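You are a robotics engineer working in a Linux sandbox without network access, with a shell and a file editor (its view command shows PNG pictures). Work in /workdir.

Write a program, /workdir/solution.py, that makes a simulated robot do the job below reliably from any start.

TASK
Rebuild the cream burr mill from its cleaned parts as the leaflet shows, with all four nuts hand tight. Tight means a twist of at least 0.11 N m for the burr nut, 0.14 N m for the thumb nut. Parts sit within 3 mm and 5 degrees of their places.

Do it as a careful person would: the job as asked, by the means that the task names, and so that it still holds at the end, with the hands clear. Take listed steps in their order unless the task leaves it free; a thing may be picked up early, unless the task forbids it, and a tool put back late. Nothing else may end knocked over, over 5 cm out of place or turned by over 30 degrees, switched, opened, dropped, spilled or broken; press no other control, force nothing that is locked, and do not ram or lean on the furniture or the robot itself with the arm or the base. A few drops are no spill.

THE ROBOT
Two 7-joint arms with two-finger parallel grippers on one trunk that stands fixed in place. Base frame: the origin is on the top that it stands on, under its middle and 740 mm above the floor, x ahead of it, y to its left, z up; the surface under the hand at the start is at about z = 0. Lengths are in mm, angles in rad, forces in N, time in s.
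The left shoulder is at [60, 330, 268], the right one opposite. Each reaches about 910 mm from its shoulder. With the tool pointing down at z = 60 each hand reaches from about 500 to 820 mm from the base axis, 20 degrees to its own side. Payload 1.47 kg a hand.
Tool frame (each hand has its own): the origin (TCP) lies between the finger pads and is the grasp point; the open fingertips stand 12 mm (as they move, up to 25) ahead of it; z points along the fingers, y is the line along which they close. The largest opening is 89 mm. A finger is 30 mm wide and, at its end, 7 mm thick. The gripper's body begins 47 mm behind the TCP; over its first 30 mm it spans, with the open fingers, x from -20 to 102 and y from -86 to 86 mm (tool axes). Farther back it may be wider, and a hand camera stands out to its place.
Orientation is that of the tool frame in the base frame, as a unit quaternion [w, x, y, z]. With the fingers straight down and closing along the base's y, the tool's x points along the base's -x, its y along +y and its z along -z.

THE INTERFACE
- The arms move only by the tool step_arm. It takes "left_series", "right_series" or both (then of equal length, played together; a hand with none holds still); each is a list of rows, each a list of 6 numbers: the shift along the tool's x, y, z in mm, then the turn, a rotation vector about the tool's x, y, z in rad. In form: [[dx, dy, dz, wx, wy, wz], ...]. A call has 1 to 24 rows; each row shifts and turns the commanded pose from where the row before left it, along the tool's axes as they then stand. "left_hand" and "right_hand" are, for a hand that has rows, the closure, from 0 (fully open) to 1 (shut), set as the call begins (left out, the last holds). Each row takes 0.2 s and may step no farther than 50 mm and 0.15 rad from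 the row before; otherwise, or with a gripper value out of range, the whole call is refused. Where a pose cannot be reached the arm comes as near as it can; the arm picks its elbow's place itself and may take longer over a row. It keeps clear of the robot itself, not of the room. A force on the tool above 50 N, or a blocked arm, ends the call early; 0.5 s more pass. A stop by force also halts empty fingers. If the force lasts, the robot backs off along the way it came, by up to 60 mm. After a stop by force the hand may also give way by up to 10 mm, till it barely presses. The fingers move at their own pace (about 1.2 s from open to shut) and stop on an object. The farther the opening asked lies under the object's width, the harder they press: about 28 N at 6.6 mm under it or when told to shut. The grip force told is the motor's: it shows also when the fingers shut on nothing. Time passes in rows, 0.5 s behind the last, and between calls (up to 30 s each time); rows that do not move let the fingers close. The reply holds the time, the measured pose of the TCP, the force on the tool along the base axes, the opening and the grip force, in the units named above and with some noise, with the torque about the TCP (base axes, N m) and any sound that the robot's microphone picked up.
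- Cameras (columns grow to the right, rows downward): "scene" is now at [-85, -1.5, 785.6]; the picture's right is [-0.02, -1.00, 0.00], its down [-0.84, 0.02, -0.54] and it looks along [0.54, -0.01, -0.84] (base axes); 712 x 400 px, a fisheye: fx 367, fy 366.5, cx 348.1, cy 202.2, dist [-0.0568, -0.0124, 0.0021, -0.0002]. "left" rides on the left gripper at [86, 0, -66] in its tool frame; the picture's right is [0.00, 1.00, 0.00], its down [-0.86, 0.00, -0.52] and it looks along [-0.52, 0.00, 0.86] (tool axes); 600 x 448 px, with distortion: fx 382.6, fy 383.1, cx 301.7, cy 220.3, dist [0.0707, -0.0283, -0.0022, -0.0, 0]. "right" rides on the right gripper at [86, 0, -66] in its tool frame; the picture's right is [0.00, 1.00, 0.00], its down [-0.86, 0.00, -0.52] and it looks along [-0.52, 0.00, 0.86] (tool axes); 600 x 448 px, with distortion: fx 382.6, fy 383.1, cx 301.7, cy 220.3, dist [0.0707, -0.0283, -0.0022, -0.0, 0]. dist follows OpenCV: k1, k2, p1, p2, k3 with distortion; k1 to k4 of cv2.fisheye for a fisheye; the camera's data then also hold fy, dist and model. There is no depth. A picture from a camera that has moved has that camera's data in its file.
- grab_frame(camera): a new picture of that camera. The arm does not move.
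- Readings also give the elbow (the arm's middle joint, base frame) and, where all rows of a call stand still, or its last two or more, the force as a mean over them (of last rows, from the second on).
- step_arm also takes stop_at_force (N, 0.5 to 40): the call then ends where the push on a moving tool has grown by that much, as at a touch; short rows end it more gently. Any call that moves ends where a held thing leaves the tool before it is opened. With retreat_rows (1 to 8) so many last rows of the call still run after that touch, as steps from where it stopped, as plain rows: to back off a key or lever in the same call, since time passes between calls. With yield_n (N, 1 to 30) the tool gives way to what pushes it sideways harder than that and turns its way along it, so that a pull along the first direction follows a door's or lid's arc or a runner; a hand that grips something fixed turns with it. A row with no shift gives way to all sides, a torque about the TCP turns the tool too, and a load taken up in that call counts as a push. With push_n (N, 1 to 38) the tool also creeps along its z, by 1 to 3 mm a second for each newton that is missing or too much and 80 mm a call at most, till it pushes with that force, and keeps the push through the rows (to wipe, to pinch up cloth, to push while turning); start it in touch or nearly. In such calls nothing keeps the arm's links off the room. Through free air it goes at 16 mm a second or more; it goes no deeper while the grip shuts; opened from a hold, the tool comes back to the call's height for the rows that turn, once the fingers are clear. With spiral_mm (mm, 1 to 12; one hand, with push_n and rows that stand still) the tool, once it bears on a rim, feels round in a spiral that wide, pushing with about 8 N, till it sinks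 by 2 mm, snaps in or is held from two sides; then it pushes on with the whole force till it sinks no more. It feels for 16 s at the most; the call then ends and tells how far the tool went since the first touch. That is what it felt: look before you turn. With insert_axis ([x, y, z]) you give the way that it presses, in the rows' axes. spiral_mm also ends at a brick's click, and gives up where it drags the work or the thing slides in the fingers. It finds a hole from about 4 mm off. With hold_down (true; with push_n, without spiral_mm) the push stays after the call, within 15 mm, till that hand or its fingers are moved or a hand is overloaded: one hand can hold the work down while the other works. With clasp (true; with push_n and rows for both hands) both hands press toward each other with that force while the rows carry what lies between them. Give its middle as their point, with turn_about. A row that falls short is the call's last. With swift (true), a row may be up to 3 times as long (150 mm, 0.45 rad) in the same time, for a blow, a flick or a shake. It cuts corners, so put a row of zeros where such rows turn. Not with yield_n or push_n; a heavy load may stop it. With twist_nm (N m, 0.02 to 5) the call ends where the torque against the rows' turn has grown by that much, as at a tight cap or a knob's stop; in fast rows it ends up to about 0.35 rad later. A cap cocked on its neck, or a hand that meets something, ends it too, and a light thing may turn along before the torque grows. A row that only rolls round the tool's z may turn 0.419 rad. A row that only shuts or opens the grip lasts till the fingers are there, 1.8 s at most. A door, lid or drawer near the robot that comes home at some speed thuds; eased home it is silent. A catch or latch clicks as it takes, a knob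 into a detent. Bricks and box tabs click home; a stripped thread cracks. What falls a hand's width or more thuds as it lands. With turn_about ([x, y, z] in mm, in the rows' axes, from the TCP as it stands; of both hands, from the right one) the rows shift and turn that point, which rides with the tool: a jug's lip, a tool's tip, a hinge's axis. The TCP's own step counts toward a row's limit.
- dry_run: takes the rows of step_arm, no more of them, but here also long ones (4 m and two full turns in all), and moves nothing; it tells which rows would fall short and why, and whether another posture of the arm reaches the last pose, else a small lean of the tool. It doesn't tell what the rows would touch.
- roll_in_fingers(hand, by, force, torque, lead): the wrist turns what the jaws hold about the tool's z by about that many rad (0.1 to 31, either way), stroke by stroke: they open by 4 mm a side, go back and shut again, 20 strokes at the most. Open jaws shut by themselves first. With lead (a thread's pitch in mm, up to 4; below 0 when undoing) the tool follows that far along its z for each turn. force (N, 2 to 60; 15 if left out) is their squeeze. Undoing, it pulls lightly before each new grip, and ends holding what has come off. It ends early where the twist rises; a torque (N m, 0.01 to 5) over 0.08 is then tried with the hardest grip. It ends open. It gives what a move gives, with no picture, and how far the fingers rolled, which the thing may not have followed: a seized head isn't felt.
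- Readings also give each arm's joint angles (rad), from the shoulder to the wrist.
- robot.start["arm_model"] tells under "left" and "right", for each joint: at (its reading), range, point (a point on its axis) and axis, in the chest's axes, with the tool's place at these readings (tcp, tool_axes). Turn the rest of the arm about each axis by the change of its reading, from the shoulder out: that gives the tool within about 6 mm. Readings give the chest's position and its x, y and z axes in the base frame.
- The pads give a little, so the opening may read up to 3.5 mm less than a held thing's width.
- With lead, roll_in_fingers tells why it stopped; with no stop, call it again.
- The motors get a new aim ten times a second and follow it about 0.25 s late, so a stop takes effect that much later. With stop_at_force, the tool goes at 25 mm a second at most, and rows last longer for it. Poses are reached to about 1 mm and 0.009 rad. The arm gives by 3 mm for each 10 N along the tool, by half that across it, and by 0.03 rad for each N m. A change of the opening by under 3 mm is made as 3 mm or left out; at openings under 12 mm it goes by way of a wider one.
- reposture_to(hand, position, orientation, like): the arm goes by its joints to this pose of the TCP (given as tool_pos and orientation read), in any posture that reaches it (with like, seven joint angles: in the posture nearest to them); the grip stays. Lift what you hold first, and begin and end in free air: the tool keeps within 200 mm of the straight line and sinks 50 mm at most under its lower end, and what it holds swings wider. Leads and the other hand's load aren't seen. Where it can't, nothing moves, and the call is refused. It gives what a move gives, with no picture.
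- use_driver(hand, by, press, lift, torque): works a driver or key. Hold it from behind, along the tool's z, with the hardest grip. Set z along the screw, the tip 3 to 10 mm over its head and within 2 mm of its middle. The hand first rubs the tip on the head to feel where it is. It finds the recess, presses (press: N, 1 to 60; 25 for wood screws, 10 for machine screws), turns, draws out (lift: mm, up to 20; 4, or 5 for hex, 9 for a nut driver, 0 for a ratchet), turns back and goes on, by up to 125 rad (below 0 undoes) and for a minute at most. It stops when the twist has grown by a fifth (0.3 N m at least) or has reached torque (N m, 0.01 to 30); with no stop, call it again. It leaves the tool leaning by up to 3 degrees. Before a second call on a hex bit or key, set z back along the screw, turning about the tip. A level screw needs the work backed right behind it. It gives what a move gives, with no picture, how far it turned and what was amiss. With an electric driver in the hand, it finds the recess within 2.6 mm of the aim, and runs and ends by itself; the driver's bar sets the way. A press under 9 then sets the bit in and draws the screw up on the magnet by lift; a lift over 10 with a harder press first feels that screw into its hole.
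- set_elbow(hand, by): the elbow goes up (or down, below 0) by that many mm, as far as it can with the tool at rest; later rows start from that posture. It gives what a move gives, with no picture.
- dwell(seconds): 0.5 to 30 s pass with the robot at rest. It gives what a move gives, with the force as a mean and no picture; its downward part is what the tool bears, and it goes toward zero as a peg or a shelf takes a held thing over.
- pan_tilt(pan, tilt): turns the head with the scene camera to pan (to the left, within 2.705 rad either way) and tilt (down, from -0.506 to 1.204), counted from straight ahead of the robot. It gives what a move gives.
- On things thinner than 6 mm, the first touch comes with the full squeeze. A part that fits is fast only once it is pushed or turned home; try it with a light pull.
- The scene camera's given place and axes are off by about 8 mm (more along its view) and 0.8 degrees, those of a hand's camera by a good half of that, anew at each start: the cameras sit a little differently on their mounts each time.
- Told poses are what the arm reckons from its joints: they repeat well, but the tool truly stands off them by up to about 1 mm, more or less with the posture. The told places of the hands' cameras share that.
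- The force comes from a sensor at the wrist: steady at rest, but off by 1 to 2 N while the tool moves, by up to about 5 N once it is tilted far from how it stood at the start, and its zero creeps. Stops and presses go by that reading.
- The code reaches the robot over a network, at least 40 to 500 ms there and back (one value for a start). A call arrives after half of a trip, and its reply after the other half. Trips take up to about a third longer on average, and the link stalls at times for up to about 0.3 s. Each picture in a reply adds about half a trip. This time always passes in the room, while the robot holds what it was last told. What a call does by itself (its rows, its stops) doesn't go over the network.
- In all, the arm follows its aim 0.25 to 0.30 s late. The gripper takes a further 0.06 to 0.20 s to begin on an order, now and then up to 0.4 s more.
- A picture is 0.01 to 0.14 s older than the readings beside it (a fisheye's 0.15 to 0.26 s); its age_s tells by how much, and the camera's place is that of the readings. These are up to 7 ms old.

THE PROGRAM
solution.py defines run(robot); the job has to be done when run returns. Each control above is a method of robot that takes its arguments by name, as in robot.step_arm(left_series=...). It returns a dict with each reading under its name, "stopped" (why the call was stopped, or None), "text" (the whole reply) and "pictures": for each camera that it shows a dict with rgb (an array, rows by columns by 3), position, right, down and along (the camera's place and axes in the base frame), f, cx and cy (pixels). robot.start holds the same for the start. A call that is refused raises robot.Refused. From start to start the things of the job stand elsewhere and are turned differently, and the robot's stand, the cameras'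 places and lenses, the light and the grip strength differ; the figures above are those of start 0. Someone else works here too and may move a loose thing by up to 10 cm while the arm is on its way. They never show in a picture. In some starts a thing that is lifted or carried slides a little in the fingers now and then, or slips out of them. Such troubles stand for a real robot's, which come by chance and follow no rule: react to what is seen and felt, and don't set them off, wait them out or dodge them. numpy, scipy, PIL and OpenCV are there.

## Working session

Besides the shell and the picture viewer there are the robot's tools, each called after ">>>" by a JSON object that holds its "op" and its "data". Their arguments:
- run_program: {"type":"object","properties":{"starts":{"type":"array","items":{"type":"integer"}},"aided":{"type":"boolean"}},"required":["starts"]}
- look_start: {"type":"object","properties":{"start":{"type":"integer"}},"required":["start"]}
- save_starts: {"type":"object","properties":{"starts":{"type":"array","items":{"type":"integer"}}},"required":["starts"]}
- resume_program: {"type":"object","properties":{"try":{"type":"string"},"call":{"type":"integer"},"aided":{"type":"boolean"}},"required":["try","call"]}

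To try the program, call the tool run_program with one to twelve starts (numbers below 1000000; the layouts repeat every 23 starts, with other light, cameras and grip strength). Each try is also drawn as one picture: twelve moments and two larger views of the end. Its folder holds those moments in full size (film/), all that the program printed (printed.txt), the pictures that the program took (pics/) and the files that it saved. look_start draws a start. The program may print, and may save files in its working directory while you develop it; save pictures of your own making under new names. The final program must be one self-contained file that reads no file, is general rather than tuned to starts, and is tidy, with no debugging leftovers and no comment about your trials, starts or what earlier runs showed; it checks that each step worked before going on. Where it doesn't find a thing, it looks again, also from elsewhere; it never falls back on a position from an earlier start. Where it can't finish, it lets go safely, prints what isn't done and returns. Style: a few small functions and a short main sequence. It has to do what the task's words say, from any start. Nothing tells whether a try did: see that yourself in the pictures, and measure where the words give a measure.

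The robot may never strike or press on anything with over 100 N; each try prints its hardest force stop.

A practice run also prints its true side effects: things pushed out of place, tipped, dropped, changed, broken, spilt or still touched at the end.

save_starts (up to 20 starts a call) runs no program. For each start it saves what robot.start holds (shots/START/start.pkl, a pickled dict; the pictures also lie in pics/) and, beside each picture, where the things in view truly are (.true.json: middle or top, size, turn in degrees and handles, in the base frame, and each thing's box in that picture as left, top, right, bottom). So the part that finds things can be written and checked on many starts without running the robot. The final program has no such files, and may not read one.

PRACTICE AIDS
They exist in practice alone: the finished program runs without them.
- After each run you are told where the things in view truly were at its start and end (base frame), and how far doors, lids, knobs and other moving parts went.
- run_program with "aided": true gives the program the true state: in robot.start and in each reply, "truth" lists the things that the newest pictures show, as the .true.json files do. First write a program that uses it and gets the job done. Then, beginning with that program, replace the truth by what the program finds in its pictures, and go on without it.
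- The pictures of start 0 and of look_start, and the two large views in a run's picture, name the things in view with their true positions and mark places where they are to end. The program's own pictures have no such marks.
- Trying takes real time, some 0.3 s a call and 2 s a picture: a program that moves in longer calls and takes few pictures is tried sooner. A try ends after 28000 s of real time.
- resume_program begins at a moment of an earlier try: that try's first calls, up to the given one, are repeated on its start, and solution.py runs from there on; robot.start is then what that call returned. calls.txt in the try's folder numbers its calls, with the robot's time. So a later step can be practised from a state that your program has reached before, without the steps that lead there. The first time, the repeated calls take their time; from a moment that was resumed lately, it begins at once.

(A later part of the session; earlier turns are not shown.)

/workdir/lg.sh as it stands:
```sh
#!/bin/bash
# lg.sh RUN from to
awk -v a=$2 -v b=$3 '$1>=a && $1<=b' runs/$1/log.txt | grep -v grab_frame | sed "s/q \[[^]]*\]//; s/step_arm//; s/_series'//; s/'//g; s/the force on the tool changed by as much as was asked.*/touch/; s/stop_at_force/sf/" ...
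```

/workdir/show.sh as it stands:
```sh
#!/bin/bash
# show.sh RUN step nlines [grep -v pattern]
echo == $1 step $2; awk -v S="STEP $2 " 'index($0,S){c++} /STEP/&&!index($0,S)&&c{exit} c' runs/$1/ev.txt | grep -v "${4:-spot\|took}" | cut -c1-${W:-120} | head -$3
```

>>> {"op": "run_program", "data": {"starts": [45,47,49,51,54,55,58,59,61,62,65,67], "aided": true}}

```text
start 45: the program ran to its end; ended at 1799 s after 932 calls; force stops 0; side effects: none; picture: runs/052_start45/film.png
truly, at the start (base frame, mm): burr mill middle [187.0, -201.0, 86.0], turned 90.0 degrees; dosing cup middle [278.0, 230.0, 26.0], turned 83.0 degrees; chute middle [183.0, 124.0, 17.0], turned -14.0 degrees; sweeper wheel middle [363.0, -92.0, 7.0], turned 64.0 degrees; cone burr middle [474.0, 34.0, 10.0], turned -64.0 degrees; burr carrier middle [181.0, -48.0, 8.0], turned -132.0 degrees; ring burr middle [340.0, -196.0, 11.0], turned 140.0 degrees; spacer middle [304.0, 138.0, 8.0], turned -178.0 degrees; spacer middle [378.0, -407.0, 8.0], turned -114.0 degrees; spacer middle [273.0, -358.0, 8.0], turned 70.0 degrees; bean tube middle [439.0, 458.0, 35.0], turned 38.0 degrees; bean tube stopper middle [540.0, 147.0, 15.0], turned -54.0 degrees; burr nut middle [365.0, 7.0, 9.0], turned 85.0 degrees; thumb nut middle [410.0, -288.0, 13.0], turned -106.0 degrees; thumb nut middle [351.0, -334.0, 13.0], turned -140.0 degrees; leaflet middle [616.0, -366.0, 133.0], turned -91.0 degrees
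truly, at the end (base frame, mm): burr mill middle [187.0, -201.0, 86.0], turned 90.0 degrees; dosing cup middle [247.0, -201.0, 40.0], turned 114.0 degrees; chute middle [234.0, -201.0, 92.0], turned 90.0 degrees; burr carrier middle [159.0, -193.0, 149.0], turned -30.0 degrees; spacer middle [177.0, -239.0, 133.0], turned 172.0 degrees; spacer middle [110.0, -201.0, 133.0], turned 173.0 degrees; bean tube middle [154.0, -202.0, 192.0], turned -67.0 degrees; bean tube stopper middle [154.0, -203.0, 234.0], turned -114.0 degrees; thumb nut middle [176.0, -163.0, 158.0], turned 127.0 degrees; thumb nut middle [176.0, -239.0, 158.0], turned -168.0 degrees; thumb nut middle [110.0, -201.0, 158.0], turned 81.0 degrees
burr nut: it is not where it was; trying again
The mill is rebuilt.

start 47: the program ran to its end; ended at 1554 s after 931 calls; force stops 0; side effects: none; picture: runs/052_start47/film.png
truly, at the start (base frame, mm): burr mill middle [296.0, -222.0, 86.0], turned -45.0 degrees; dosing cup middle [97.0, -52.0, 26.0], turned -30.0 degrees; chute middle [51.0, -231.0, 17.0], turned 117.0 degrees; sweeper wheel middle [278.0, -88.0, 7.0], turned 43.0 degrees; cone burr middle [-90.0, -185.0, 10.0], turned -77.0 degrees; burr carrier middle [539.0, -358.0, 8.0], turned 46.0 degrees; ring burr middle [477.0, -543.0, 11.0], turned 63.0 degrees; spacer middle [458.0, -204.0, 8.0], turned -22.0 degrees; bean tube middle [131.0, 57.0, 35.0], turned 40.0 degrees; bean tube stopper middle [77.0, 141.0, 15.0], turned -172.0 degrees; burr nut middle [370.0, 23.0, 9.0], turned 113.0 degrees; thumb nut middle [376.0, -562.0, 13.0], turned -106.0 degrees; thumb nut middle [392.0, -323.0, 13.0], turned -153.0 degrees; thumb nut middle [488.0, -172.0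, 13.0], turned 123.0 degrees; leaflet middle [733.0, -154.0, 133.0], turned -44.0 degrees
truly, at the end (base frame, mm): burr mill middle [296.0, -222.0, 86.0], turned -45.0 degrees; dosing cup middle [254.0, -266.0, 40.0], turned -122.0 degrees; chute middle [264.0, -255.0, 92.0], turned -45.0 degrees; sweeper wheel middle [319.0, -199.0, 132.0], turned 28.0 degrees; cone burr middle [320.0, -199.0, 149.0], turned -15.0 degrees; burr carrier middle [310.0, -195.0, 149.0], turned 76.0 degrees; spacer middle [331.0, -241.0, 133.0], turned -97.0 degrees; spacer middle [350.0, -167.0, 133.0], turned -21.0 degrees; spacer middle [276.0, -187.0, 133.0], turned -15.0 degrees; bean tube middle [319.0, -198.0, 192.0], turned 145.0 degrees; bean tube stopper middle [320.0, -198.0, 234.0], turned 143.0 degrees; burr nut middle [319.0, -198.0, 168.0], turned 114.0 degrees; thumb nut middle [331.0, -241.0, 158.0], turned -67.0 degrees; thumb nut middle [350.0, -167.0, 158.0], turned -152.0 degrees; thumb nut middle [277.0, -187.0, 158.0], turned 133.0 degrees
The mill is rebuilt.

start 49: the program ran to its end; ended at 1334 s after 806 calls; force stops 0; side effects: none; picture: runs/052_start49/film.png
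truly, at the start (base frame, mm): burr mill middle [365.0, 142.0, 86.0], turned -87.0 degrees; dosing cup middle [148.0, 52.0, 26.0], turned 135.0 degrees; chute middle [137.0, 205.0, 17.0], turned 161.0 degrees; sweeper wheel middle [353.0, 480.0, 7.0], turned 59.0 degrees; cone burr middle [279.0, 460.0, 10.0], turned -72.0 degrees; burr carrier middle [425.0, -86.0, 8.0], turned -59.0 degrees; ring burr middle [430.0, -290.0, 11.0], turned -151.0 degrees; spacer middle [325.0, -300.0, 8.0], turned -16.0 degrees; bean tube middle [313.0, 635.0, 35.0], turned -32.0 degrees; bean tube stopper middle [437.0, 297.0, 15.0], turned -35.0 degrees; burr nut middle [423.0, 555.0, 9.0], turned 60.0 degrees; thumb nut middle [134.0, -55.0, 13.0], turned -128.0 degrees; thumb nut middle [222.0, 1.0, 13.0], turned -174.0 degrees; thumb nut middle [267.0, -175.0, 13.0], turned -108.0 degrees; leaflet middle [658.0, -113.0, 133.0], turned -87.0 degrees
truly, at the end (base frame, mm): burr mill middle [365.0, 141.0, 86.0], turned -87.0 degrees; dosing cup middle [305.0, 138.0, 40.0], turned -99.0 degrees; chute middle [319.0, 138.0, 92.0], turned -87.0 degrees; burr carrier middle [408.0, 143.0, 149.0], turned -87.0 degrees; spacer middle [378.0, 103.0, 133.0], turned 129.0 degrees; bean tube middle [399.0, 142.0, 192.0], turned -105.0 degrees; bean tube stopper middle [399.0, 142.0, 234.0], turned -62.0 degrees; thumb nut middle [374.0, 179.0, 158.0], turned -36.0 degrees; thumb nut middle [442.0, 145.0, 158.0], turned -140.0 degrees; thumb nut middle [378.0, 103.0, 158.0], turned -96.0 degrees
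sweeper wheel: it is not where it was; trying again
The mill is rebuilt.

start 51: the program ran to its end; ended at 2129 s after 1209 calls; force stops 0; side effects: none; picture: runs/052_start51/film.png
truly, at the start (base frame, mm): burr mill middle [216.0, 250.0, 86.0], turned -142.0 degrees; dosing cup middle [121.0, 89.0, 26.0], turned 56.0 degrees; chute middle [237.0, 44.0, 17.0], turned -88.0 degrees; sweeper wheel middle [355.0, 157.0, 7.0], turned 8.0 degrees; burr carrier middle [370.0, 479.0, 8.0], turned -67.0 degrees; ring burr middle [444.0, 392.0, 11.0], turned -179.0 degrees; spacer middle [398.0, 330.0, 8.0], turned 139.0 degrees; spacer middle [666.0, 410.0, 8.0], turned -33.0 degrees; spacer middle [601.0, 567.0, 8.0], turned -113.0 degrees; bean tube middle [-44.0, 241.0, 35.0], turned -9.0 degrees; bean tube stopper middle [122.0, -178.0, 15.0], turned 67.0 degrees; burr nut middle [44.0, 97.0, 9.0], turned 38.0 degrees; thumb nut middle [575.0, 425.0, 13.0], turned 81.0 degrees; thumb nut middle [551.0, 375.0, 13.0], turned -158.0 degrees; thumb nut middle [274.0, 365.0, 13.0], turned 72.0 degrees; leaflet middle [176.0, 615.0, 133.0], turned 43.0 degrees
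truly, at the end (base frame, mm): burr mill middle [241.0, 254.0, 86.0], turned -151.0 degrees; dosing cup middle [212.0, 308.0, 40.0], turned 100.0 degrees; chute middle [218.0, 294.0, 92.0], turned -151.0 degrees; burr carrier middle [262.0, 216.0, 149.0], turned -151.0 degrees; spacer middle [279.0, 187.0, 133.0], turned -163.0 degrees; spacer middle [214.0, 226.0, 133.0], turned 157.0 degrees; bean tube middle [257.0, 224.0, 192.0], turned -117.0 degrees; bean tube stopper middle [258.0, 224.0, 234.0], turned -142.0 degrees; thumb nut middle [213.0, 225.0, 158.0], turned 73.0 degrees; thumb nut middle [280.0, 263.0, 158.0], turned 132.0 degrees; thumb nut middle [279.0, 186.0, 158.0], turned 117.0 degrees
chute: it is not where it was; trying again
cone burr: the arm did not keep to its way (stopped in row 7 (right hand): the held thing left the tool; the commanded pose is now the measured one); trying again
thumb nut: it has slipped out of the fingers; trying again
thumb nut: it has slipped out of the fingers; trying again
stopper: the arm did not keep to its way (stopped in row 6 (left hand): the held thing left the tool; the commanded pose is now the measured one); trying again
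The mill is rebuilt.

start 54: the program ran to its end; ended at 1686 s after 1040 calls; force stops 0; side effects: none; picture: runs/052_start54/film.png
truly, at the start (base frame, mm): burr mill middle [268.0, 251.0, 86.0], turned 46.0 degrees; dosing cup middle [531.0, 230.0, 26.0], turned -178.0 degrees; chute middle [157.0, 180.0, 17.0], turned 63.0 degrees; sweeper wheel middle [421.0, 137.0, 7.0], turned 90.0 degrees; cone burr middle [-38.0, 151.0, 10.0], turned 64.0 degrees; burr carrier middle [475.0, 381.0, 8.0], turned -55.0 degrees; ring burr middle [582.0, 412.0, 11.0], turned 135.0 degrees; spacer middle [576.0, 538.0, 8.0], turned -32.0 degrees; bean tube middle [191.0, 110.0, 35.0], turned 137.0 degrees; bean tube stopper middle [72.0, -144.0, 15.0], turned -100.0 degrees; burr nut middle [146.0, -92.0, 9.0], turned -22.0 degrees; thumb nut middle [448.0, 525.0, 13.0], turned -163.0 degrees; thumb nut middle [412.0, 319.0, 13.0], turned 153.0 degrees; leaflet middle [209.0, 642.0, 133.0], turned 48.0 degrees
truly, at the end (base frame, mm): burr mill middle [284.0, 228.0, 86.0], turned 41.0 degrees; dosing cup middle [325.0, 183.0, 40.0], turned 148.0 degrees; chute middle [315.0, 194.0, 92.0], turned 41.0 degrees; burr carrier middle [272.0, 255.0, 149.0], turned -79.0 degrees; spacer middle [248.0, 212.0, 133.0], turned -52.0 degrees; spacer middle [234.0, 287.0, 133.0], turned -71.0 degrees; bean tube middle [263.0, 254.0, 192.0], turned 103.0 degrees; bean tube stopper middle [263.0, 254.0, 234.0], turned -29.0 degrees; thumb nut middle [306.0, 262.0, 158.0], turned 157.0 degrees; thumb nut middle [248.0, 212.0, 158.0], turned -112.0 degrees; thumb nut middle [234.0, 287.0, 158.0], turned 161.0 degrees
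spacer: the hand met something; trying again
The mill is rebuilt.

start 55: the program ran to its end; ended at 1797 s after 1101 calls; force stops 0; side effects: none; picture: runs/052_start55/film.png
truly, at the start (base frame, mm): burr mill middle [227.0, 262.0, 86.0], turned 46.0 degrees; dosing cup middle [29.0, 180.0, 26.0], turned 82.0 degrees; chute middle [432.0, 172.0, 17.0], turned 126.0 degrees; sweeper wheel middle [315.0, 367.0, 7.0], turned 27.0 degrees; cone burr middle [358.0, 182.0, 10.0], turned -23.0 degrees; burr carrier middle [727.0, 364.0, 8.0], turned -28.0 degrees; ring burr middle [395.0, 505.0, 11.0], turned -124.0 degrees; spacer middle [442.0, 292.0, 8.0], turned -71.0 degrees; spacer middle [594.0, 355.0, 8.0], turned -54.0 degrees; spacer middle [515.0, 563.0, 8.0], turned 174.0 degrees; bean tube middle [191.0, 26.0, 35.0], turned 58.0 degrees; bean tube stopper middle [348.0, 31.0, 15.0], turned -89.0 degrees; burr nut middle [143.0, -30.0, 9.0], turned 159.0 degrees; thumb nut middle [555.0, 547.0, 13.0], turned 94.0 degrees; thumb nut middle [349.0, 414.0, 13.0], turned 133.0 degrees; thumb nut middle [455.0, 63.0, 13.0], turned 24.0 degrees
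truly, at the end (base frame, mm): burr mill middle [254.0, 258.0, 86.0], turned 53.0 degrees; dosing cup middle [303.0, 222.0, 40.0], turned 104.0 degrees; chute middle [291.0, 230.0, 92.0], turned 53.0 degrees; burr carrier middle [220.0, 284.0, 149.0], turned 53.0 degrees; ring burr middle [227.0, 279.0, 157.0], turned -130.0 degrees; bean tube middle [227.0, 279.0, 192.0], turned 67.0 degrees; bean tube stopper middle [228.0, 279.0, 234.0], turned -67.0 degrees; thumb nut middle [192.0, 304.0, 158.0], turned 58.0 degrees; thumb nut middle [222.0, 234.0, 158.0], turned 73.0 degrees
thumb nut: it is not where it was; trying again
The mill is rebuilt.

start 58: the program ran to its end; ended at 1387 s after 880 calls; force stops 0; side effects: none; picture: runs/052_start58/film.png
truly, at the start (base frame, mm): burr mill middle [433.0, 129.0, 86.0], turned -94.0 degrees; dosing cup middle [539.0, 389.0, 26.0], turned -16.0 degrees; chute middle [329.0, 595.0, 17.0], turned -122.0 degrees; sweeper wheel middle [302.0, 269.0, 7.0], turned -46.0 degrees; cone burr middle [483.0, 502.0, 10.0], turned 18.0 degrees; burr carrier middle [329.0, -52.0, 8.0], turned -129.0 degrees; ring burr middle [184.0, -88.0, 11.0], turned -159.0 degrees; spacer middle [425.0, -128.0, 8.0], turned -69.0 degrees; bean tube middle [396.0, 425.0, 35.0], turned -28.0 degrees; bean tube stopper middle [149.0, 255.0, 15.0], turned 21.0 degrees; burr nut middle [215.0, 220.0, 9.0], turned -8.0 degrees; thumb nut middle [280.0, -208.0, 13.0], turned -57.0 degrees; thumb nut middle [279.0, -259.0, 13.0], turned -140.0 degrees; thumb nut middle [143.0, 31.0, 13.0], turned 3.0 degrees; leaflet middle [570.0, -253.0, 133.0], turned -89.0 degrees
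truly, at the end (base frame, mm): burr mill middle [433.0, 129.0, 86.0], turned -94.0 degrees; dosing cup middle [373.0, 134.0, 40.0], turned 160.0 degrees; chute middle [386.0, 133.0, 92.0], turned -94.0 degrees; burr carrier middle [475.0, 126.0, 149.0], turned -94.0 degrees; bean tube middle [465.0, 127.0, 192.0], turned -66.0 degrees; bean tube stopper middle [466.0, 128.0, 234.0], turned -32.0 degrees; thumb nut middle [447.0, 166.0, 158.0], turned 11.0 degrees; thumb nut middle [441.0, 90.0, 158.0], turned -99.0 degrees
spacer: it is not where it was; trying again
bean tube: it has slipped out of the fingers; trying again
stopper: it has slipped out of the fingers; trying again
The mill is rebuilt.

start 59: the program ran to its end; ended at 2554 s after 1433 calls; force stops 0; side effects: bg hopper is still touched; picture: runs/052_start59/film.png
truly, at the start (base frame, mm): burr mill middle [393.0, -231.0, 86.0], turned -91.0 degrees; dosing cup middle [192.0, -205.0, 26.0], turned -90.0 degrees; chute middle [88.0, -175.0, 17.0], turned -100.0 degrees; sweeper wheel middle [223.0, -54.0, 7.0], turned -70.0 degrees; cone burr middle [153.0, 204.0, 10.0], turned -3.0 degrees; burr carrier middle [340.0, -376.0, 8.0], turned 87.0 degrees; spacer middle [445.0, -124.0, 8.0], turned 70.0 degrees; spacer middle [451.0, -500.0, 8.0], turned 5.0 degrees; bean tube middle [360.0, 80.0, 35.0], turned 63.0 degrees; bean tube stopper middle [394.0, 205.0, 15.0], turned 35.0 degrees; burr nut middle [318.0, -122.0, 9.0], turned 73.0 degrees; thumb nut middle [337.0, -518.0, 13.0], turned -37.0 degrees; thumb nut middle [351.0, -700.0, 13.0], turned -106.0 degrees; thumb nut middle [459.0, -372.0, 13.0], turned 70.0 degrees; leaflet middle [631.0, -555.0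, 133.0], turned -80.0 degrees
truly, at the end (base frame, mm): burr mill middle [393.0, -233.0, 86.0], turned -90.0 degrees; dosing cup middle [332.0, -234.0, 40.0], turned 166.0 degrees; chute middle [346.0, -233.0, 92.0], turned -90.0 degrees; burr carrier middle [421.0, -241.0, 149.0], turned 150.0 degrees; ring burr middle [426.0, -231.0, 157.0], turned 84.0 degrees; bean tube middle [211.0, 70.0, 985.0], turned 40.0 degrees; bean tube stopper middle [394.0, 205.0, 15.0], turned 35.0 degrees; burr nut middle [426.0, -232.0, 168.0], turned 8.0 degrees; thumb nut middle [403.0, -194.0, 158.0], turned 13.0 degrees; thumb nut middle [404.0, -271.0, 158.0], turned -69.0 degrees; thumb nut middle [470.0, -232.0, 158.0], turned -139.0 degrees
burr carrier: it has slipped out of the fingers; trying again
burr carrier: it has slipped out of the fingers; trying again
bean tube: the arm did not keep to its way (stopped in row 4 (right hand): the held thing left the tool; the commanded pose is now the measured one); trying again
bean tube: the hand met something; trying again
bean tube: the hand met something; trying again
bean tube: the hand met something; trying again
bean tube: the hand met something; trying again
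bean tube: the hand met something; trying again
bean tube: the hand met something; trying again
bean tube: the hand met something; trying again
bean tube: the hand met something; trying again
Not done: bean tube, stopper

start 61: the program ran to its end; ended at 1616 s after 835 calls; force stops 0; side effects: none; picture: runs/052_start61/film.png
truly, at the start (base frame, mm): burr mill middle [315.0, -141.0, 86.0], turned -42.0 degrees; dosing cup middle [-52.0, 121.0, 26.0], turned -54.0 degrees; chute middle [88.0, -197.0, 17.0], turned -33.0 degrees; sweeper wheel middle [461.0, 9.0, 7.0], turned -43.0 degrees; cone burr middle [169.0, 71.0, 10.0], turned -35.0 degrees; burr carrier middle [492.0, -150.0, 8.0], turned -47.0 degrees; ring burr middle [226.0, -300.0, 11.0], turned 15.0 degrees; spacer middle [447.0, -304.0, 8.0], turned -62.0 degrees; spacer middle [485.0, -251.0, 8.0], turned -100.0 degrees; spacer middle [489.0, -348.0, 8.0], turned 47.0 degrees; bean tube middle [48.0, 139.0, 35.0], turned -61.0 degrees; bean tube stopper middle [-29.0, -160.0, 15.0], turned 75.0 degrees; burr nut middle [105.0, -19.0, 9.0], turned -46.0 degrees; thumb nut middle [377.0, -267.0, 13.0], turned -177.0 degrees; thumb nut middle [534.0, -270.0, 13.0], turned -14.0 degrees; thumb nut middle [356.0, -377.0, 13.0], turned -70.0 degrees
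truly, at the end (base frame, mm): burr mill middle [315.0, -141.0, 86.0], turned -42.0 degrees; dosing cup middle [273.0, -186.0, 40.0], turned 129.0 degrees; chute middle [283.0, -176.0, 92.0], turned -42.0 degrees; burr carrier middle [344.0, -110.0, 149.0], turned -42.0 degrees; spacer middle [367.0, -85.0, 133.0], turned -155.0 degrees; bean tube middle [337.0, -117.0, 192.0], turned -149.0 degrees; bean tube stopper middle [338.0, -118.0, 234.0], turned 122.0 degrees; thumb nut middle [367.0, -84.0, 158.0], turned -149.0 degrees; thumb nut middle [294.0, -108.0, 158.0], turned 15.0 degrees; thumb nut middle [350.0, -159.0, 158.0], turned -30.0 degrees
cone burr: it is not where it was; trying again
The mill is rebuilt.

start 62: the program ran to its end; ended at 1601 s after 879 calls; force stops 0; side effects: none; picture: runs/052_start62/film.png
truly, at the start (base frame, mm): burr mill middle [416.0, 114.0, 86.0], turned -146.0 degrees; dosing cup middle [241.0, 166.0, 26.0], turned 97.0 degrees; chute middle [550.0, 425.0, 17.0], turned -104.0 degrees; sweeper wheel middle [118.0, 226.0, 7.0], turned -70.0 degrees; cone burr middle [216.0, 256.0, 10.0], turned 102.0 degrees; burr carrier middle [404.0, -314.0, 8.0], turned -114.0 degrees; ring burr middle [252.0, 63.0, 11.0], turned -54.0 degrees; spacer middle [481.0, -187.0, 8.0], turned -140.0 degrees; bean tube stopper middle [293.0, 349.0, 15.0], turned -166.0 degrees; burr nut middle [416.0, 455.0, 9.0], turned 112.0 degrees; thumb nut middle [417.0, -86.0, 13.0], turned 8.0 degrees; thumb nut middle [118.0, -141.0, 13.0], turned 165.0 degrees; thumb nut middle [244.0, -222.0, 13.0], turned -153.0 degrees; leaflet middle [649.0, -213.0, 133.0], turned -91.0 degrees
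truly, at the end (base frame, mm): burr mill middle [416.0, 114.0, 86.0], turned -146.0 degrees; dosing cup middle [383.0, 165.0, 40.0], turned 147.0 degrees; chute middle [391.0, 153.0, 92.0], turned -146.0 degrees; burr carrier middle [439.0, 96.0, 149.0], turned -26.0 degrees; spacer middle [455.0, 126.0, 133.0], turned 167.0 degrees; bean tube middle [435.0, 87.0, 192.0], turned 118.0 degrees; bean tube stopper middle [436.0, 86.0, 234.0], turned 150.0 degrees; thumb nut middle [459.0, 50.0, 158.0], turned 7.0 degrees; thumb nut middle [391.0, 84.0, 158.0], turned -150.0 degrees; thumb nut middle [454.0, 126.0, 158.0], turned -109.0 degrees
dosing cup: it has slipped out of the fingers; trying again
spacer: it is not where it was; trying again
The mill is rebuilt.

start 65: the program ran to its end; ended at 1306 s after 825 calls; force stops 0; side effects: none; picture: runs/052_start65/film.png
truly, at the start (base frame, mm): burr mill middle [421.0, 147.0, 86.0], turned 105.0 degrees; dosing cup middle [167.0, 232.0, 26.0], turned 0.0 degrees; chute middle [340.0, 382.0, 17.0], turned -111.0 degrees; sweeper wheel middle [513.0, 309.0, 7.0], turned -146.0 degrees; cone burr middle [273.0, 385.0, 10.0], turned -92.0 degrees; burr carrier middle [339.0, -85.0, 8.0], turned -93.0 degrees; ring burr middle [313.0, -302.0, 11.0], turned 95.0 degrees; bean tube middle [256.0, 515.0, 35.0], turned -80.0 degrees; burr nut middle [440.0, 259.0, 9.0], turned 169.0 degrees; thumb nut middle [251.0, -175.0, 13.0], turned -130.0 degrees; thumb nut middle [230.0, -20.0, 13.0], turned 179.0 degrees; thumb nut middle [438.0, -235.0, 13.0], turned -54.0 degrees; leaflet middle [589.0, -167.0, 133.0], turned -92.0 degrees
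truly, at the end (base frame, mm): burr mill middle [420.0, 151.0, 86.0], turned 107.0 degrees; dosing cup middle [479.0, 169.0, 40.0], turned 18.0 degrees; chute middle [464.0, 165.0, 92.0], turned 107.0 degrees; burr carrier middle [391.0, 151.0, 149.0], turned -13.0 degrees; spacer middle [398.0, 184.0, 133.0], turned -172.0 degrees; bean tube middle [390.0, 141.0, 192.0], turned -153.0 degrees; bean tube stopper middle [391.0, 140.0, 234.0], turned 19.0 degrees; thumb nut middle [421.0, 111.0, 158.0], turned -89.0 degrees; thumb nut middle [346.0, 128.0, 158.0], turned -151.0 degrees; thumb nut middle [398.0, 184.0, 158.0], turned 53.0 degrees
sweeper wheel: it is not where it was; trying again
The mill is rebuilt.

start 67: the program ran to its end; ended at 1296 s after 813 calls; force stops 0; side effects: none; picture: runs/052_start67/film.png
truly, at the start (base frame, mm): burr mill middle [493.0, 145.0, 86.0], turned -25.0 degrees; dosing cup middle [371.0, 308.0, 26.0], turned 80.0 degrees; chute middle [155.0, 74.0, 17.0], turned 40.0 degrees; sweeper wheel middle [556.0, 323.0, 7.0], turned -140.0 degrees; cone burr middle [240.0, 156.0, 10.0], turned 82.0 degrees; burr carrier middle [264.0, -81.0, 8.0], turned -136.0 degrees; ring burr middle [327.0, -211.0, 11.0], turned 155.0 degrees; spacer middle [407.0, -331.0, 8.0], turned -7.0 degrees; bean tube middle [279.0, 365.0, 35.0], turned 135.0 degrees; bean tube stopper middle [297.0, 463.0, 15.0], turned -24.0 degrees; burr nut middle [261.0, 45.0, 9.0], turned -87.0 degrees; thumb nut middle [150.0, -75.0, 13.0], turned -158.0 degrees; thumb nut middle [479.0, -236.0, 13.0], turned 72.0 degrees; thumb nut middle [442.0, -180.0, 13.0], turned 69.0 degrees; leaflet middle [621.0, -235.0, 133.0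], turned -93.0 degrees
truly, at the end (base frame, mm): burr mill middle [493.0, 146.0, 86.0], turned -25.0 degrees; dosing cup middle [467.0, 91.0, 40.0], turned -36.0 degrees; chute middle [473.0, 104.0, 92.0], turned -25.0 degrees; burr carrier middle [513.0, 168.0, 149.0], turned -146.0 degrees; spacer middle [464.0, 172.0, 133.0], turned -85.0 degrees; spacer middle [527.0, 215.0, 133.0], turned -93.0 degrees; bean tube middle [508.0, 176.0, 192.0], turned 119.0 degrees; bean tube stopper middle [509.0, 176.0, 234.0], turned -80.0 degrees; thumb nut middle [532.0, 139.0, 158.0], turned -117.0 degrees; thumb nut middle [464.0, 172.0, 158.0], turned -75.0 degrees; thumb nut middle [526.0, 215.0, 158.0], turned 116.0 degrees
The mill is rebuilt.
```

```bash
cd /workdir; grep -c "leant on" runs/052*/log.txt | grep -v ":0"; ./show.sh 052_start59 13 60 xxxx; N=$(grep -m1 "STEP 13" runs/052_start59/ev.txt | cut -d' ' -f1); W=190 ./lg.sh 052_start59 $((N+10)) $((N+50))
```

```text
== 052_start59 step 13
749 STEP 13 bean tube t=1323 real=2060
749  take right pitch 0.0 cost 0.2 [356.6  79.9]
754   spot 3.0 e(-0.5,-0.5,0.0) 0.42/1.00 c0.90
756   spot 0.5 e(-0.2,-0.9,0.0) 0.41/1.00 c0.82
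759   spot 0.7 e(-0.1,-1.6,0.0) 0.43/0.83 c0.79
761   spot 0.4 e(-0.3,-1.3,0.0) 0.48/0.58 c0.48
762  took 57.5 23.8 [-0.3 -0.3 -0.2]
766 ! step_arm heard: thud | stopped in row 4 (right hand): the held thing left the tool
766   x fit the arm did not keep to its way (stopped in row 4 (right hand): the held thing left the tool; the commanded 
766   x carry_out the arm did not keep to its way (stopped in row 4 (right hand): the held thing left the tool; the comm
779 found 3 []
827 found 13 [('stopper', 'e(-2.0,2.8,0.0)'), ('bean tube*1', 'e(-3.8,2.0,5.0) y-1.0 TILT90')]
827 survey 13 pics, missing []
827 STEP 13 bean tube t=1447 real=2166
827  take left pitch 0.3 cost 0.7 [387.2 121. ]
839   exam bean tube*1 -> bean tube*1 4.9 e(-0.2,-1.4,5.0) y0.9 TILT90 0.35/1.00
840   spot* 1.5 e(-0.9,-0.1,5.0) y-0.5 TILT90 0.49/1.00 c0.53
843   spot* 0.5 e(-0.7,-0.5,5.0) y-0.5 TILT90 0.54/1.00 c0.54
847   spot* 1.1 e(-1.6,0.1,5.0) y-0.6 TILT90 0.41/0.76 c0.78
849   spot* 1.3 e(-0.4,-0.9,6.0) y0.1 TILT90 0.43/0.63 c0.69
850  took 56.7 27.1 [-0.4 -0.  -0.1]
859   x set_down the hand met something
859   x put_aside the hand met something
859   x stand_up the hand met something
859   x carry_out the hand met something
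863   x set_down the hand met something
863   x put_aside the hand met something
912 found 14 [('stopper', 'e(-2.0,4.0,0.0)')]
912 survey 14 pics, missing []
912 STEP 13 bean tube t=1593 real=2318
924   x set_down the hand met something
924   x put_aside the hand met something
924   x carry_out the hand met something
928   x set_down the hand met something
928   x put_aside the hand met something
982 found 14 [('stopper', 'e(-1.1,3.6,0.0)')]
982 survey 14 pics, missing []
982 STEP 13 bean tube t=1718 real=2459
994   x set_down the hand met something
994   x put_aside the hand met something
994   x carry_out the hand met something
1000   x set_down the hand met something
1000   x put_aside the hand met something
1052 found 14 [('stopper', 'e(-1.7,3.0,-0.0)')]
1052 survey 14 pics, missing []
1052 STEP 13 bean tube t=1846 real=2600
1065   x set_down the hand met something
1065   x put_aside the hand met something
1065   x carry_out the hand met something
1070   x set_down the hand met something
1070   x put_aside the hand met something
1125 found 14 [('stopper', 'e(-1.7,3.1,0.0)')]
1125 survey 14 pics, missing []
1125 STEP 13 bean tube t=1975 real=2742
1139   x set_down the hand met something
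1139   x put_aside the hand met something
1139   x carry_out the hand met something
1149   x set_down the hand met something
1149   x put_aside the hand met something
1202 found 15 [('stopper', 'e(-1.6,3.5,0.0)')]
760 1339.3  {right: (1, [0.0, 0.0, 0.0, 0.0, 0.0, 0.0]), right_hand: 0.4550561797752809} [359.8  78.9  60.1] F [0.8 0.3 0.3] Tz 0.04 gap 57.5 23.9  
762 1343.2  {right: (4, [0.1, 0.5, -70.23, 0.0, 0.0, 0.0]), sf: 10} [359.2  79.6 130.7] F [ 0.9  0.2 -0.4] Tz 0.04 gap 57.5 23.8  
763 1345.7  {right: (8, [-1.91, 103.39, -77.92, -0.0, -0.0, 0.21])} [423.9  -0.8 209.3] F [ 1.   0.1 -0.8] Tz 0.02 gap 57.5 23.4  
764 1347.9  {right: (7, [-17.09, 98.9, -74.98, 0.01, 0.01, 0.21])} [453.6 -96.3 284.5] F [ 1.   0.2 -0.5] Tz 0.03 gap 57.5 24.0  
765 1349.1 reposture_to {hand: right} [453.9 -94.8 285.1] F [ 1.1  0.  -0.4] Tz 0.03 gap 57.5 23.8  
766 1350.4  {right: (5, [-28.21, 67.05, 4.42, 0.01, -0.0, 0.18])} [-92.6  23.9 282.6] F [ 1.   0.2 -0.2] Tz 0.03 gap 48.1 0.1  heard: thud | stopped in row 4 (right hand): the held thing lef
767 1354.2 reposture_to {hand: right} [ 527.3 -117.2  654.2] F [0.7 0.8 0.8] Tz -0.02 gap 48.1 0.1  
768 1355.8 reposture_to {hand: right} [ -15.9 -117.4 1023.8] F [0.4 0.7 1.7] Tz -0.04 gap 48.3 0.2  
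769 1358.2 reposture_to {hand: left} [407.6 -92.  678.1] F [ 0.4 -2.8 -1.3] Tz 0.19 gap 88.8 0.1  
770 1360.0 reposture_to {hand: left} [450.1 -18.5 259.2] F [ 0.2 -1.1  0.2] Tz 0.05 gap 88.8 0.1  
772 1362.0 reposture_to {hand: left} [406.7 -91.5 679.3] F [ 0.7 -3.1 -1.4] Tz 0.17 gap 88.8 0.1  
773 1364.5 reposture_to {hand: left} [ 200.8   91.  1023.7] F [ 1.5 -4.2 -2.5] Tz 0.07 gap 88.8 0.0  
774 1367.2 reposture_to {hand: right} [464.5 -77.3 674.1] F [0.8 0.9 1.2] Tz -0.02 gap 48.1 0.0  
775 1369.0 reposture_to {hand: right} [372.3 -73.6 259.1] F [1.  0.5 0.7] Tz 0.04 gap 48.1 0.1  
776 1370.6  {right: (1, [0.0, 0.0, 0.0, 0.0, 0.0, 0.0]), right_hand: 0.0} [372.7 -73.8 259.2] F [1.  0.5 0.5] Tz 0.04 gap 88.8 0.0  
778 1372.4 reposture_to {hand: right} [227.4  76.1 259.7] F [0.9 0.3 1.1] Tz 0.08 gap 88.8 0.0  
780 1378.4 reposture_to {hand: right} [364.6  84.3 532.5] F [0.7 0.5 1.3] Tz 0.06 gap 88.8 0.1  
781 1380.8 reposture_to {hand: right} [411.4 -41.8 808. ] F [0.8 0.7 1.5] Tz 0.02 gap 88.8 0.0  
782 1382.2 reposture_to {hand: right} [ -17.2 -115.5 1023.6] F [0.6 0.8 1.5] Tz -0.05 gap 88.8 0.0  
783 1383.7 reposture_to {hand: left} [ 277.7 -168.2  710.8] F [ 0.7 -3.  -0.7] Tz 0.04 gap 88.8 0.0  
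784 1386.0 reposture_to {hand: left} [ 216.  -210.6  329.8] F [-0.1 -1.1  0.2] Tz 0.02 gap 88.8 0.0  
786 1387.7 reposture_to {hand: left} [ 220.5 -294.8  340.3] F [-0.1 -0.8  0. ] Tz 0.01 gap 88.8 0.1  
787 1389.2 reposture_to {hand: left} [ 217.6 -370.7  329.9] F [-0.4 -1.   0.1] Tz 0.04 gap 88.8 0.0  
789 1391.7 reposture_to {hand: left} [ 217.6 -280.7  389.6] F [-0.2 -1.1  0.1] Tz 0.03 gap 88.8 0.0  
790 1393.2 reposture_to {hand: left} [  61.1 -158.3  374.9] F [-0.3 -0.9  0. ] Tz 0.02 gap 88.8 0.1  
791 1394.4 reposture_to {hand: left} [  -8.1 -130.   328.5] F [-0.1 -0.7  0.1] Tz 0.0 gap 88.8 0.1  
793 1397.1 reposture_to {hand: left} [ 149.5 -151.7  706.5] F [ 0.1 -2.4 -0.9] Tz 0.01 gap 88.8 0.1  
794 1399.6 reposture_to {hand: left} [ 200.5   90.6 1023.4] F [ 1.  -4.3 -2.6] Tz 0.12 gap 88.8 0.1  
795 1401.9 reposture_to {hand: right} [ 421.3 -367.4  865.5] F [0.8 1.3 0.2] Tz -0.2 gap 88.8 0.0  
796 1403.4 reposture_to {hand: right} [ 368.9 -558.2  683.7] F [ 1.2  1.1 -0.5] Tz -0.17 gap 88.8 0.1  
797 1404.9 reposture_to {hand: right} [ 192.3 -644.1  508.5] F [ 1.1  0.5 -0.6] Tz -0.07 gap 88.8 0.1  
798 1406.4 reposture_to {hand: right} [  27.3 -572.3  364.3] F [ 1.   0.  -0.1] Tz 0.02 gap 88.8 0.1  
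```

View /workdir/runs/052_start59/film.png

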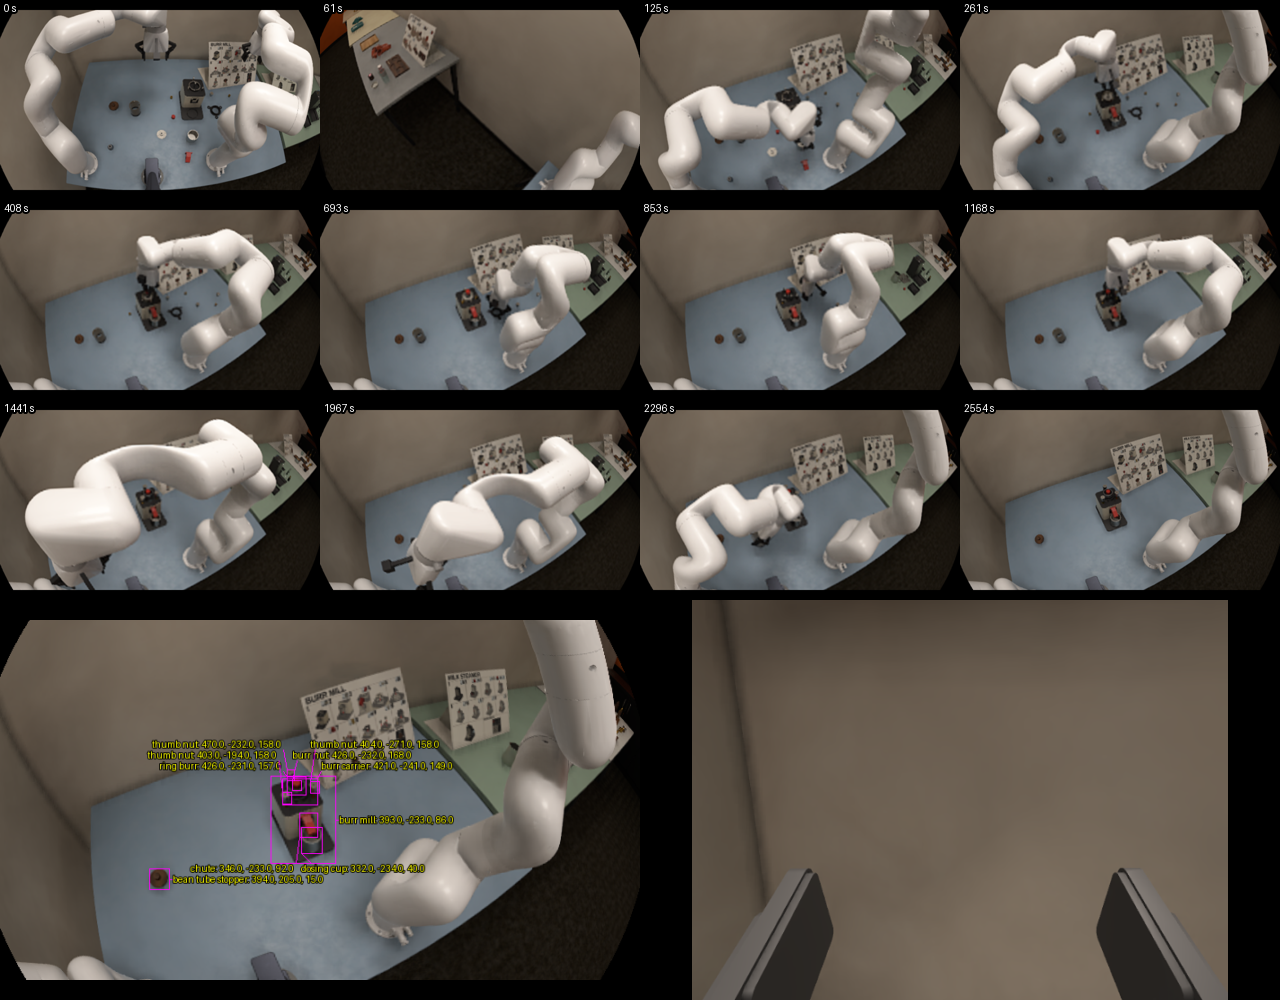

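```bash
cd /workdir && W=190 ./lg.sh 052_start59 848 866; W=190 ./lg.sh 052_start59 920 930; ls -la --time-style=full-iso runs/052_start{45,67}/ev.txt; grep -n "def reach_table" -B22 -A22 src/j_plan.py; grep -n "def at_rest" -A16 src/c_parts.py
```

```text
848 1480.9  {left: (1, [0.0, 0.0, 0.0, 0.0, 0.0, 0.0]), left_hand: 0.449438202247191} [393.2 107.8  37.6] F [-0.1  0.7  0.9] Tz 0.02 gap 56.7 26.7  
850 1484.8  {left: (4, [0.08, -0.18, -68.96, 0.0, 0.0, 0.0]), sf: 10} [398.7  88.3 103.5] F [ 0.5  0.2 -0.1] Tz 0.02 gap 56.7 27.1  
851 1486.1  {left: (2, [4.52, -18.32, -17.9, -0.06, -0.02, 0.1])} [418.7  83.6 117.7] F [ 0.1  0.6 -0.5] Tz 0.02 gap 56.7 27.6  
852 1487.3  {left: (2, [1.76, -15.26, -20.91, -0.06, -0.01, 0.11])} [437.7  78.3 135.4] F [ 0.4  0.5 -0.3] Tz 0.04 gap 56.7 27.5  
853 1489.4  {left: (7, [7.46, 8.57, 5.47, -0.24, 0.09, 0.57])} [425.8  73.7 133. ] F [ 0.2  0.5 -0.1] Tz 0.04 gap 56.7 27.0  
854 1491.6  {left: (7, [16.73, 1.25, -0.7, -0.13, 0.22, 0.62])} [416.1  61.  136.9] F [0.5 0.4 0. ] Tz 0.06 gap 56.7 27.4  
855 1493.1  {left: (4, [-21.07, -20.86, -2.38, 0.01, 0.13, 0.3])} [437.5  52.5 118. ] F [0.4 0.4 0.1] Tz 0.05 gap 56.7 27.4  
856 1494.3 reposture_to {hand: left} [437.3  52.5 117.9] F [ 0.3  0.5 -0.3] Tz 0.05 gap 56.7 28.0  
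857 1495.9  {left: (4, [-27.51, -7.98, -0.22, 0.05, 0.12, 0.32])} [456.4  49.8  96. ] F [0.3 0.3 0. ] Tz 0.03 gap 56.7 26.9  
858 1498.9  {left: (7, [11.71, 0.21, 62.53, 0.01, 0.0, -0.0]), sf: 6} [413.6  51.   77.6] F [0.2 0.3 0.7] Tz -0.01 gap 56.5 24.8  stopped in row 7 (left hand): touch
859 1501.5  {left: (3, [0.07, -0.12, -44.84, 0.0, 0.0, 0.0]), sf: 10} [450.2  50.7 102.1] F [ 0.3  0.2 -0.3] Tz 0.01 gap 56.5 25.5  
860 1503.1  {left: (4, [47.96, 1.87, -31.52, 0.11, 0.0, -0.05])} [446.5  52.5 159.8] F [ 0.1 -0.1 -0.4] Tz -0.02 gap 56.5 24.7  
861 1505.0  {left: (5, [-79.48, 10.73, -2.28, 0.32, -0.01, -0.25])} [489.9  76.1  95.7] F [ 0.  -0.2 -0.4] Tz -0.04 gap 56.5 25.5  
862 1508.0  {left: (7, [12.44, 0.26, 62.76, -0.0, 0.01, -0.0]), sf: 6} [451.7  52.8  77.7] F [ 0.  -0.9  3.1] Tz -0.08 gap 56.5 25.2  stopped in row 7 (left hand): touch
863 1510.6  {left: (3, [-0.19, 0.01, -45.92, 0.0, 0.0, 0.0]), sf: 10} [484.7  72.5 102.5] F [-0.1 -0.6  0. ] Tz -0.07 gap 56.5 25.5  
864 1514.7  {left: (7, [65.1, -69.85, -77.95, 0.13, -0.36, -0.2])} [532.4  15.5 201. ] F [-0.2 -0.4  0.2] Tz -0.03 gap 56.5 24.3  
865 1517.2  {left: (9, [92.06, -58.42, -108.34, 0.3, -0.2, -0.18])} [552.2 -44.9 339.8] F [-0.1 -1.  -0.3] Tz 0.0 gap 56.5 24.5  
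866 1520.2  {left: (11, [115.61, -40.24, -136.74, 0.38, 0.01, -0.19])} [523.7 -90.9 514.5] F [ 0.1 -1.8 -0.5] Tz 0.06 gap 56.5 24.4  
920 1613.0  {left: (10, [-37.26, 65.44, 162.58, -0.45, 0.08, 0.4])} [-82.1  15.2 321.3] F [ 0.  -0.3  0. ] Tz 0.0 gap 56.5 25.1  
921 1615.5  {left: (9, [-16.65, 53.05, 142.1, -0.35, 0.3, 0.42])} [416.4 -84.9 186.5] F [-0.3  0.3  0.4] Tz 0.01 gap 56.5 25.0  
922 1617.6  {left: (7, [-8.26, 37.85, 118.2, -0.13, 0.44, 0.45])} [369.  -15.4  95.2] F [0.7 0.4 0. ] Tz 0.08 gap 56.5 24.8  
923 1620.4  {left: (7, [11.96, 0.31, 61.59, -0.0, -0.0, -0.0]), sf: 6} [336.6   2.9  79.4] F [0.3 0.7 2.8] Tz 0.07 gap 56.5 24.6  stopped in row 6 (left hand): touch
924 1622.8  {left: (2, [0.11, -0.01, -39.73, 0.0, 0.0, 0.0]), sf: 10} [364.9 -12.5 101.3] F [ 0.4  0.1 -0.3] Tz 0.02 gap 56.5 24.3  
925 1624.5  {left: (4, [38.24, 35.55, -37.71, 0.17, -0.01, -0.14])} [386.8  15.6 154.4] F [ 0.3  0.2 -0.2] Tz 0.01 gap 56.5 23.9  
926 1626.0  {left: (4, [-64.8, -0.17, 10.11, 0.26, 0.01, -0.17])} [416.9  10.2  95.9] F [-0.2 -0.6  0.5] Tz -0.08 gap 56.5 24.5  
927 1629.0  {left: (7, [12.34, 0.27, 62.83, -0.01, 0.01, -0.0]), sf: 6} [376.5   9.5  79. ] F [-0.4  0.6  3.6] Tz 0.0 gap 56.5 25.0  stopped in row 6 (left hand): touch
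928 1631.4  {left: (3, [-0.01, -0.04, -41.67, 0.0, 0.0, 0.0]), sf: 10} [410.9  10.1 102. ] F [ 0.  -0.1  0.1] Tz -0.02 gap 56.5 24.7  
929 1635.7  {left: (7, [30.38, -58.71, -99.87, 0.15, -0.41, -0.33])} [464.  -50.2 190.4] F [-0.4  0.3  0.2] Tz 0.03 gap 56.5 24.4  
930 1638.2  {left: (9, [53.71, -59.06, -128.41, 0.34, -0.26, -0.3])} [ 491.1 -108.1  325.7] F [-0.3 -0.7  0.5] Tz 0.0 gap 56.5 25.0  
-rw-r--r-- 1 agent agent 14331 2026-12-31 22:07:36.358791326 +0000 runs/052_start45/ev.txt
-rw-r--r-- 1 agent agent 13765 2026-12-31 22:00:02.642772189 +0000 runs/052_start67/ev.txt
10-    cost: float
11-    hand: str = None
12-    hold: Hold = None
13-    thing: Thing = None
14-    posture: np.ndarray = None
15-
16-
17-def opening(width):
18-    return min(width + 18, 89)
19-
20-
21-def best_reach(bot, hand, hold, things, rise, space, margin, extra=0.0, rolls=()):
22-    """The best of these things to come down on; there the tool must also have room to roll by these angles."""
23-    grip = hold.grip(things[0].kind) if hold else bot.grips[hand]
24-    positions, axes = (np.array(x) for x in zip(*(tool_for(thing, grip) for thing in things)))
25-    back = -BACK_OFF * axes[:, :, 2] if rise is None else rise * UP
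26-    line, axes = np.stack([positions + back, positions + back / 2, positions], 1), np.stack([axes] * 3, 1)
27-    failed = [q for q in bot.shunned[hand] if np.linalg.norm((tool_pose(hand, q)[0] - things[0].place)[:2]) < 100]
28-    cost, k, posture = best_posture(space, line, axes, bot.joints(hand), failed, margin + 5 * len(failed), extra, rolls)
29-    return Reach(cost) if k is None else Reach(cost, hand, hold, things[k], posture)
30-
31-
32:def reach_table(bot, hand, hold, part, margin, turns=None):
33-    """For taking a part from the table, or setting it down there."""
34-    turns = np.arange(part.kind.alike) * 2 * PI / part.kind.alike if turns is None else turns
35-    space = bot.space(hand, opening(hold.gap(part.kind) if hold else bot.gap(hand)), [part], part.place)
36-    return best_reach(bot, hand, hold, [part.turned(a) for a in turns], None, space, margin)
37-
38-
39-def safe_height(bot):
40-    """A height at which a part's foot passes over the mill and all that is on it."""
41-    return 20 + max(thing.place[2] + thing.kind.height for thing in [bot.mill] + bot.mounted)
42-
43-
44-def reach_seat(bot, hand, hold, step, margin):
45-    seats = [step.seated(bot.mill).turned(a) for a in hold.turns]
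46-    space = bot.space(hand, step.kind.width + 8, [bot.mill] + bot.mounted, seats[0].place)
47-    askew = 2 * np.abs(hold.turns) * (np.ptp(hold.turns) < 1)
48-    rise = max(safe_height(bot) - step.seat[2], step.kind.height - step.kind.tips + 25)
49-    strokes = (0.3, 0.6, -0.2, -0.6) if step.twist else ()
50-    return best_reach(bot, hand, hold, seats, rise, space, margin, askew, strokes)
51-
52-
53-def leaning_holds(kind):
54-    """Holds for a part that is only to be moved on the table; the chute and what lies may also be taken by their ends."""
171:def at_rest(kind, tilt, spin=0.0, width=None):
172-    """A part as it lies when it has been spun about its axis and then tipped over toward -y; angles in degrees."""
173-    axes = turn(0, np.radians(tilt)) @ turn(2, np.radians(spin))
174-    corners = np.vstack([prism.corners for prism in kind.prisms]) @ axes.T
175-    size = np.ptp(corners, axis=0)
176-    place = -corners.min(0) - size * (0.5, 0.5, 0)
177-    return Kind(kind.name, np.hypot(*(corners + place).T[:2]).max(), size[2],
178-                [prism.placed(place, axes) for prism in kind.prisms], kind.colour, width or size[0],
179-                max(size[2] / 2 - 15, 0.5), kind.alike if tilt == 180 else 1 + (kind is SPACER), Thing(kind, place, axes))
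180-
181-
182-FALLEN = [*(at_rest(kind, 90) for kind in (CUP, BURR_NUT, SPACER, THUMB_NUT, RING_BURR, TUBE)),
183-          *(at_rest(kind, 180) for kind in (CUP, SWEEPER, CONE, BURR_NUT, THUMB_NUT, RING_BURR, TUBE, STOPPER)),
184-          at_rest(CONE, 116), at_rest(THUMB_NUT, 77), at_rest(STOPPER, 148), *(at_rest(CHUTE, 90, a, 46) for a in (83, -83)),
185-          *(at_rest(CHUTE, tilt, 180, 22) for tilt in (90, 198, 213))]
186-
187-
```

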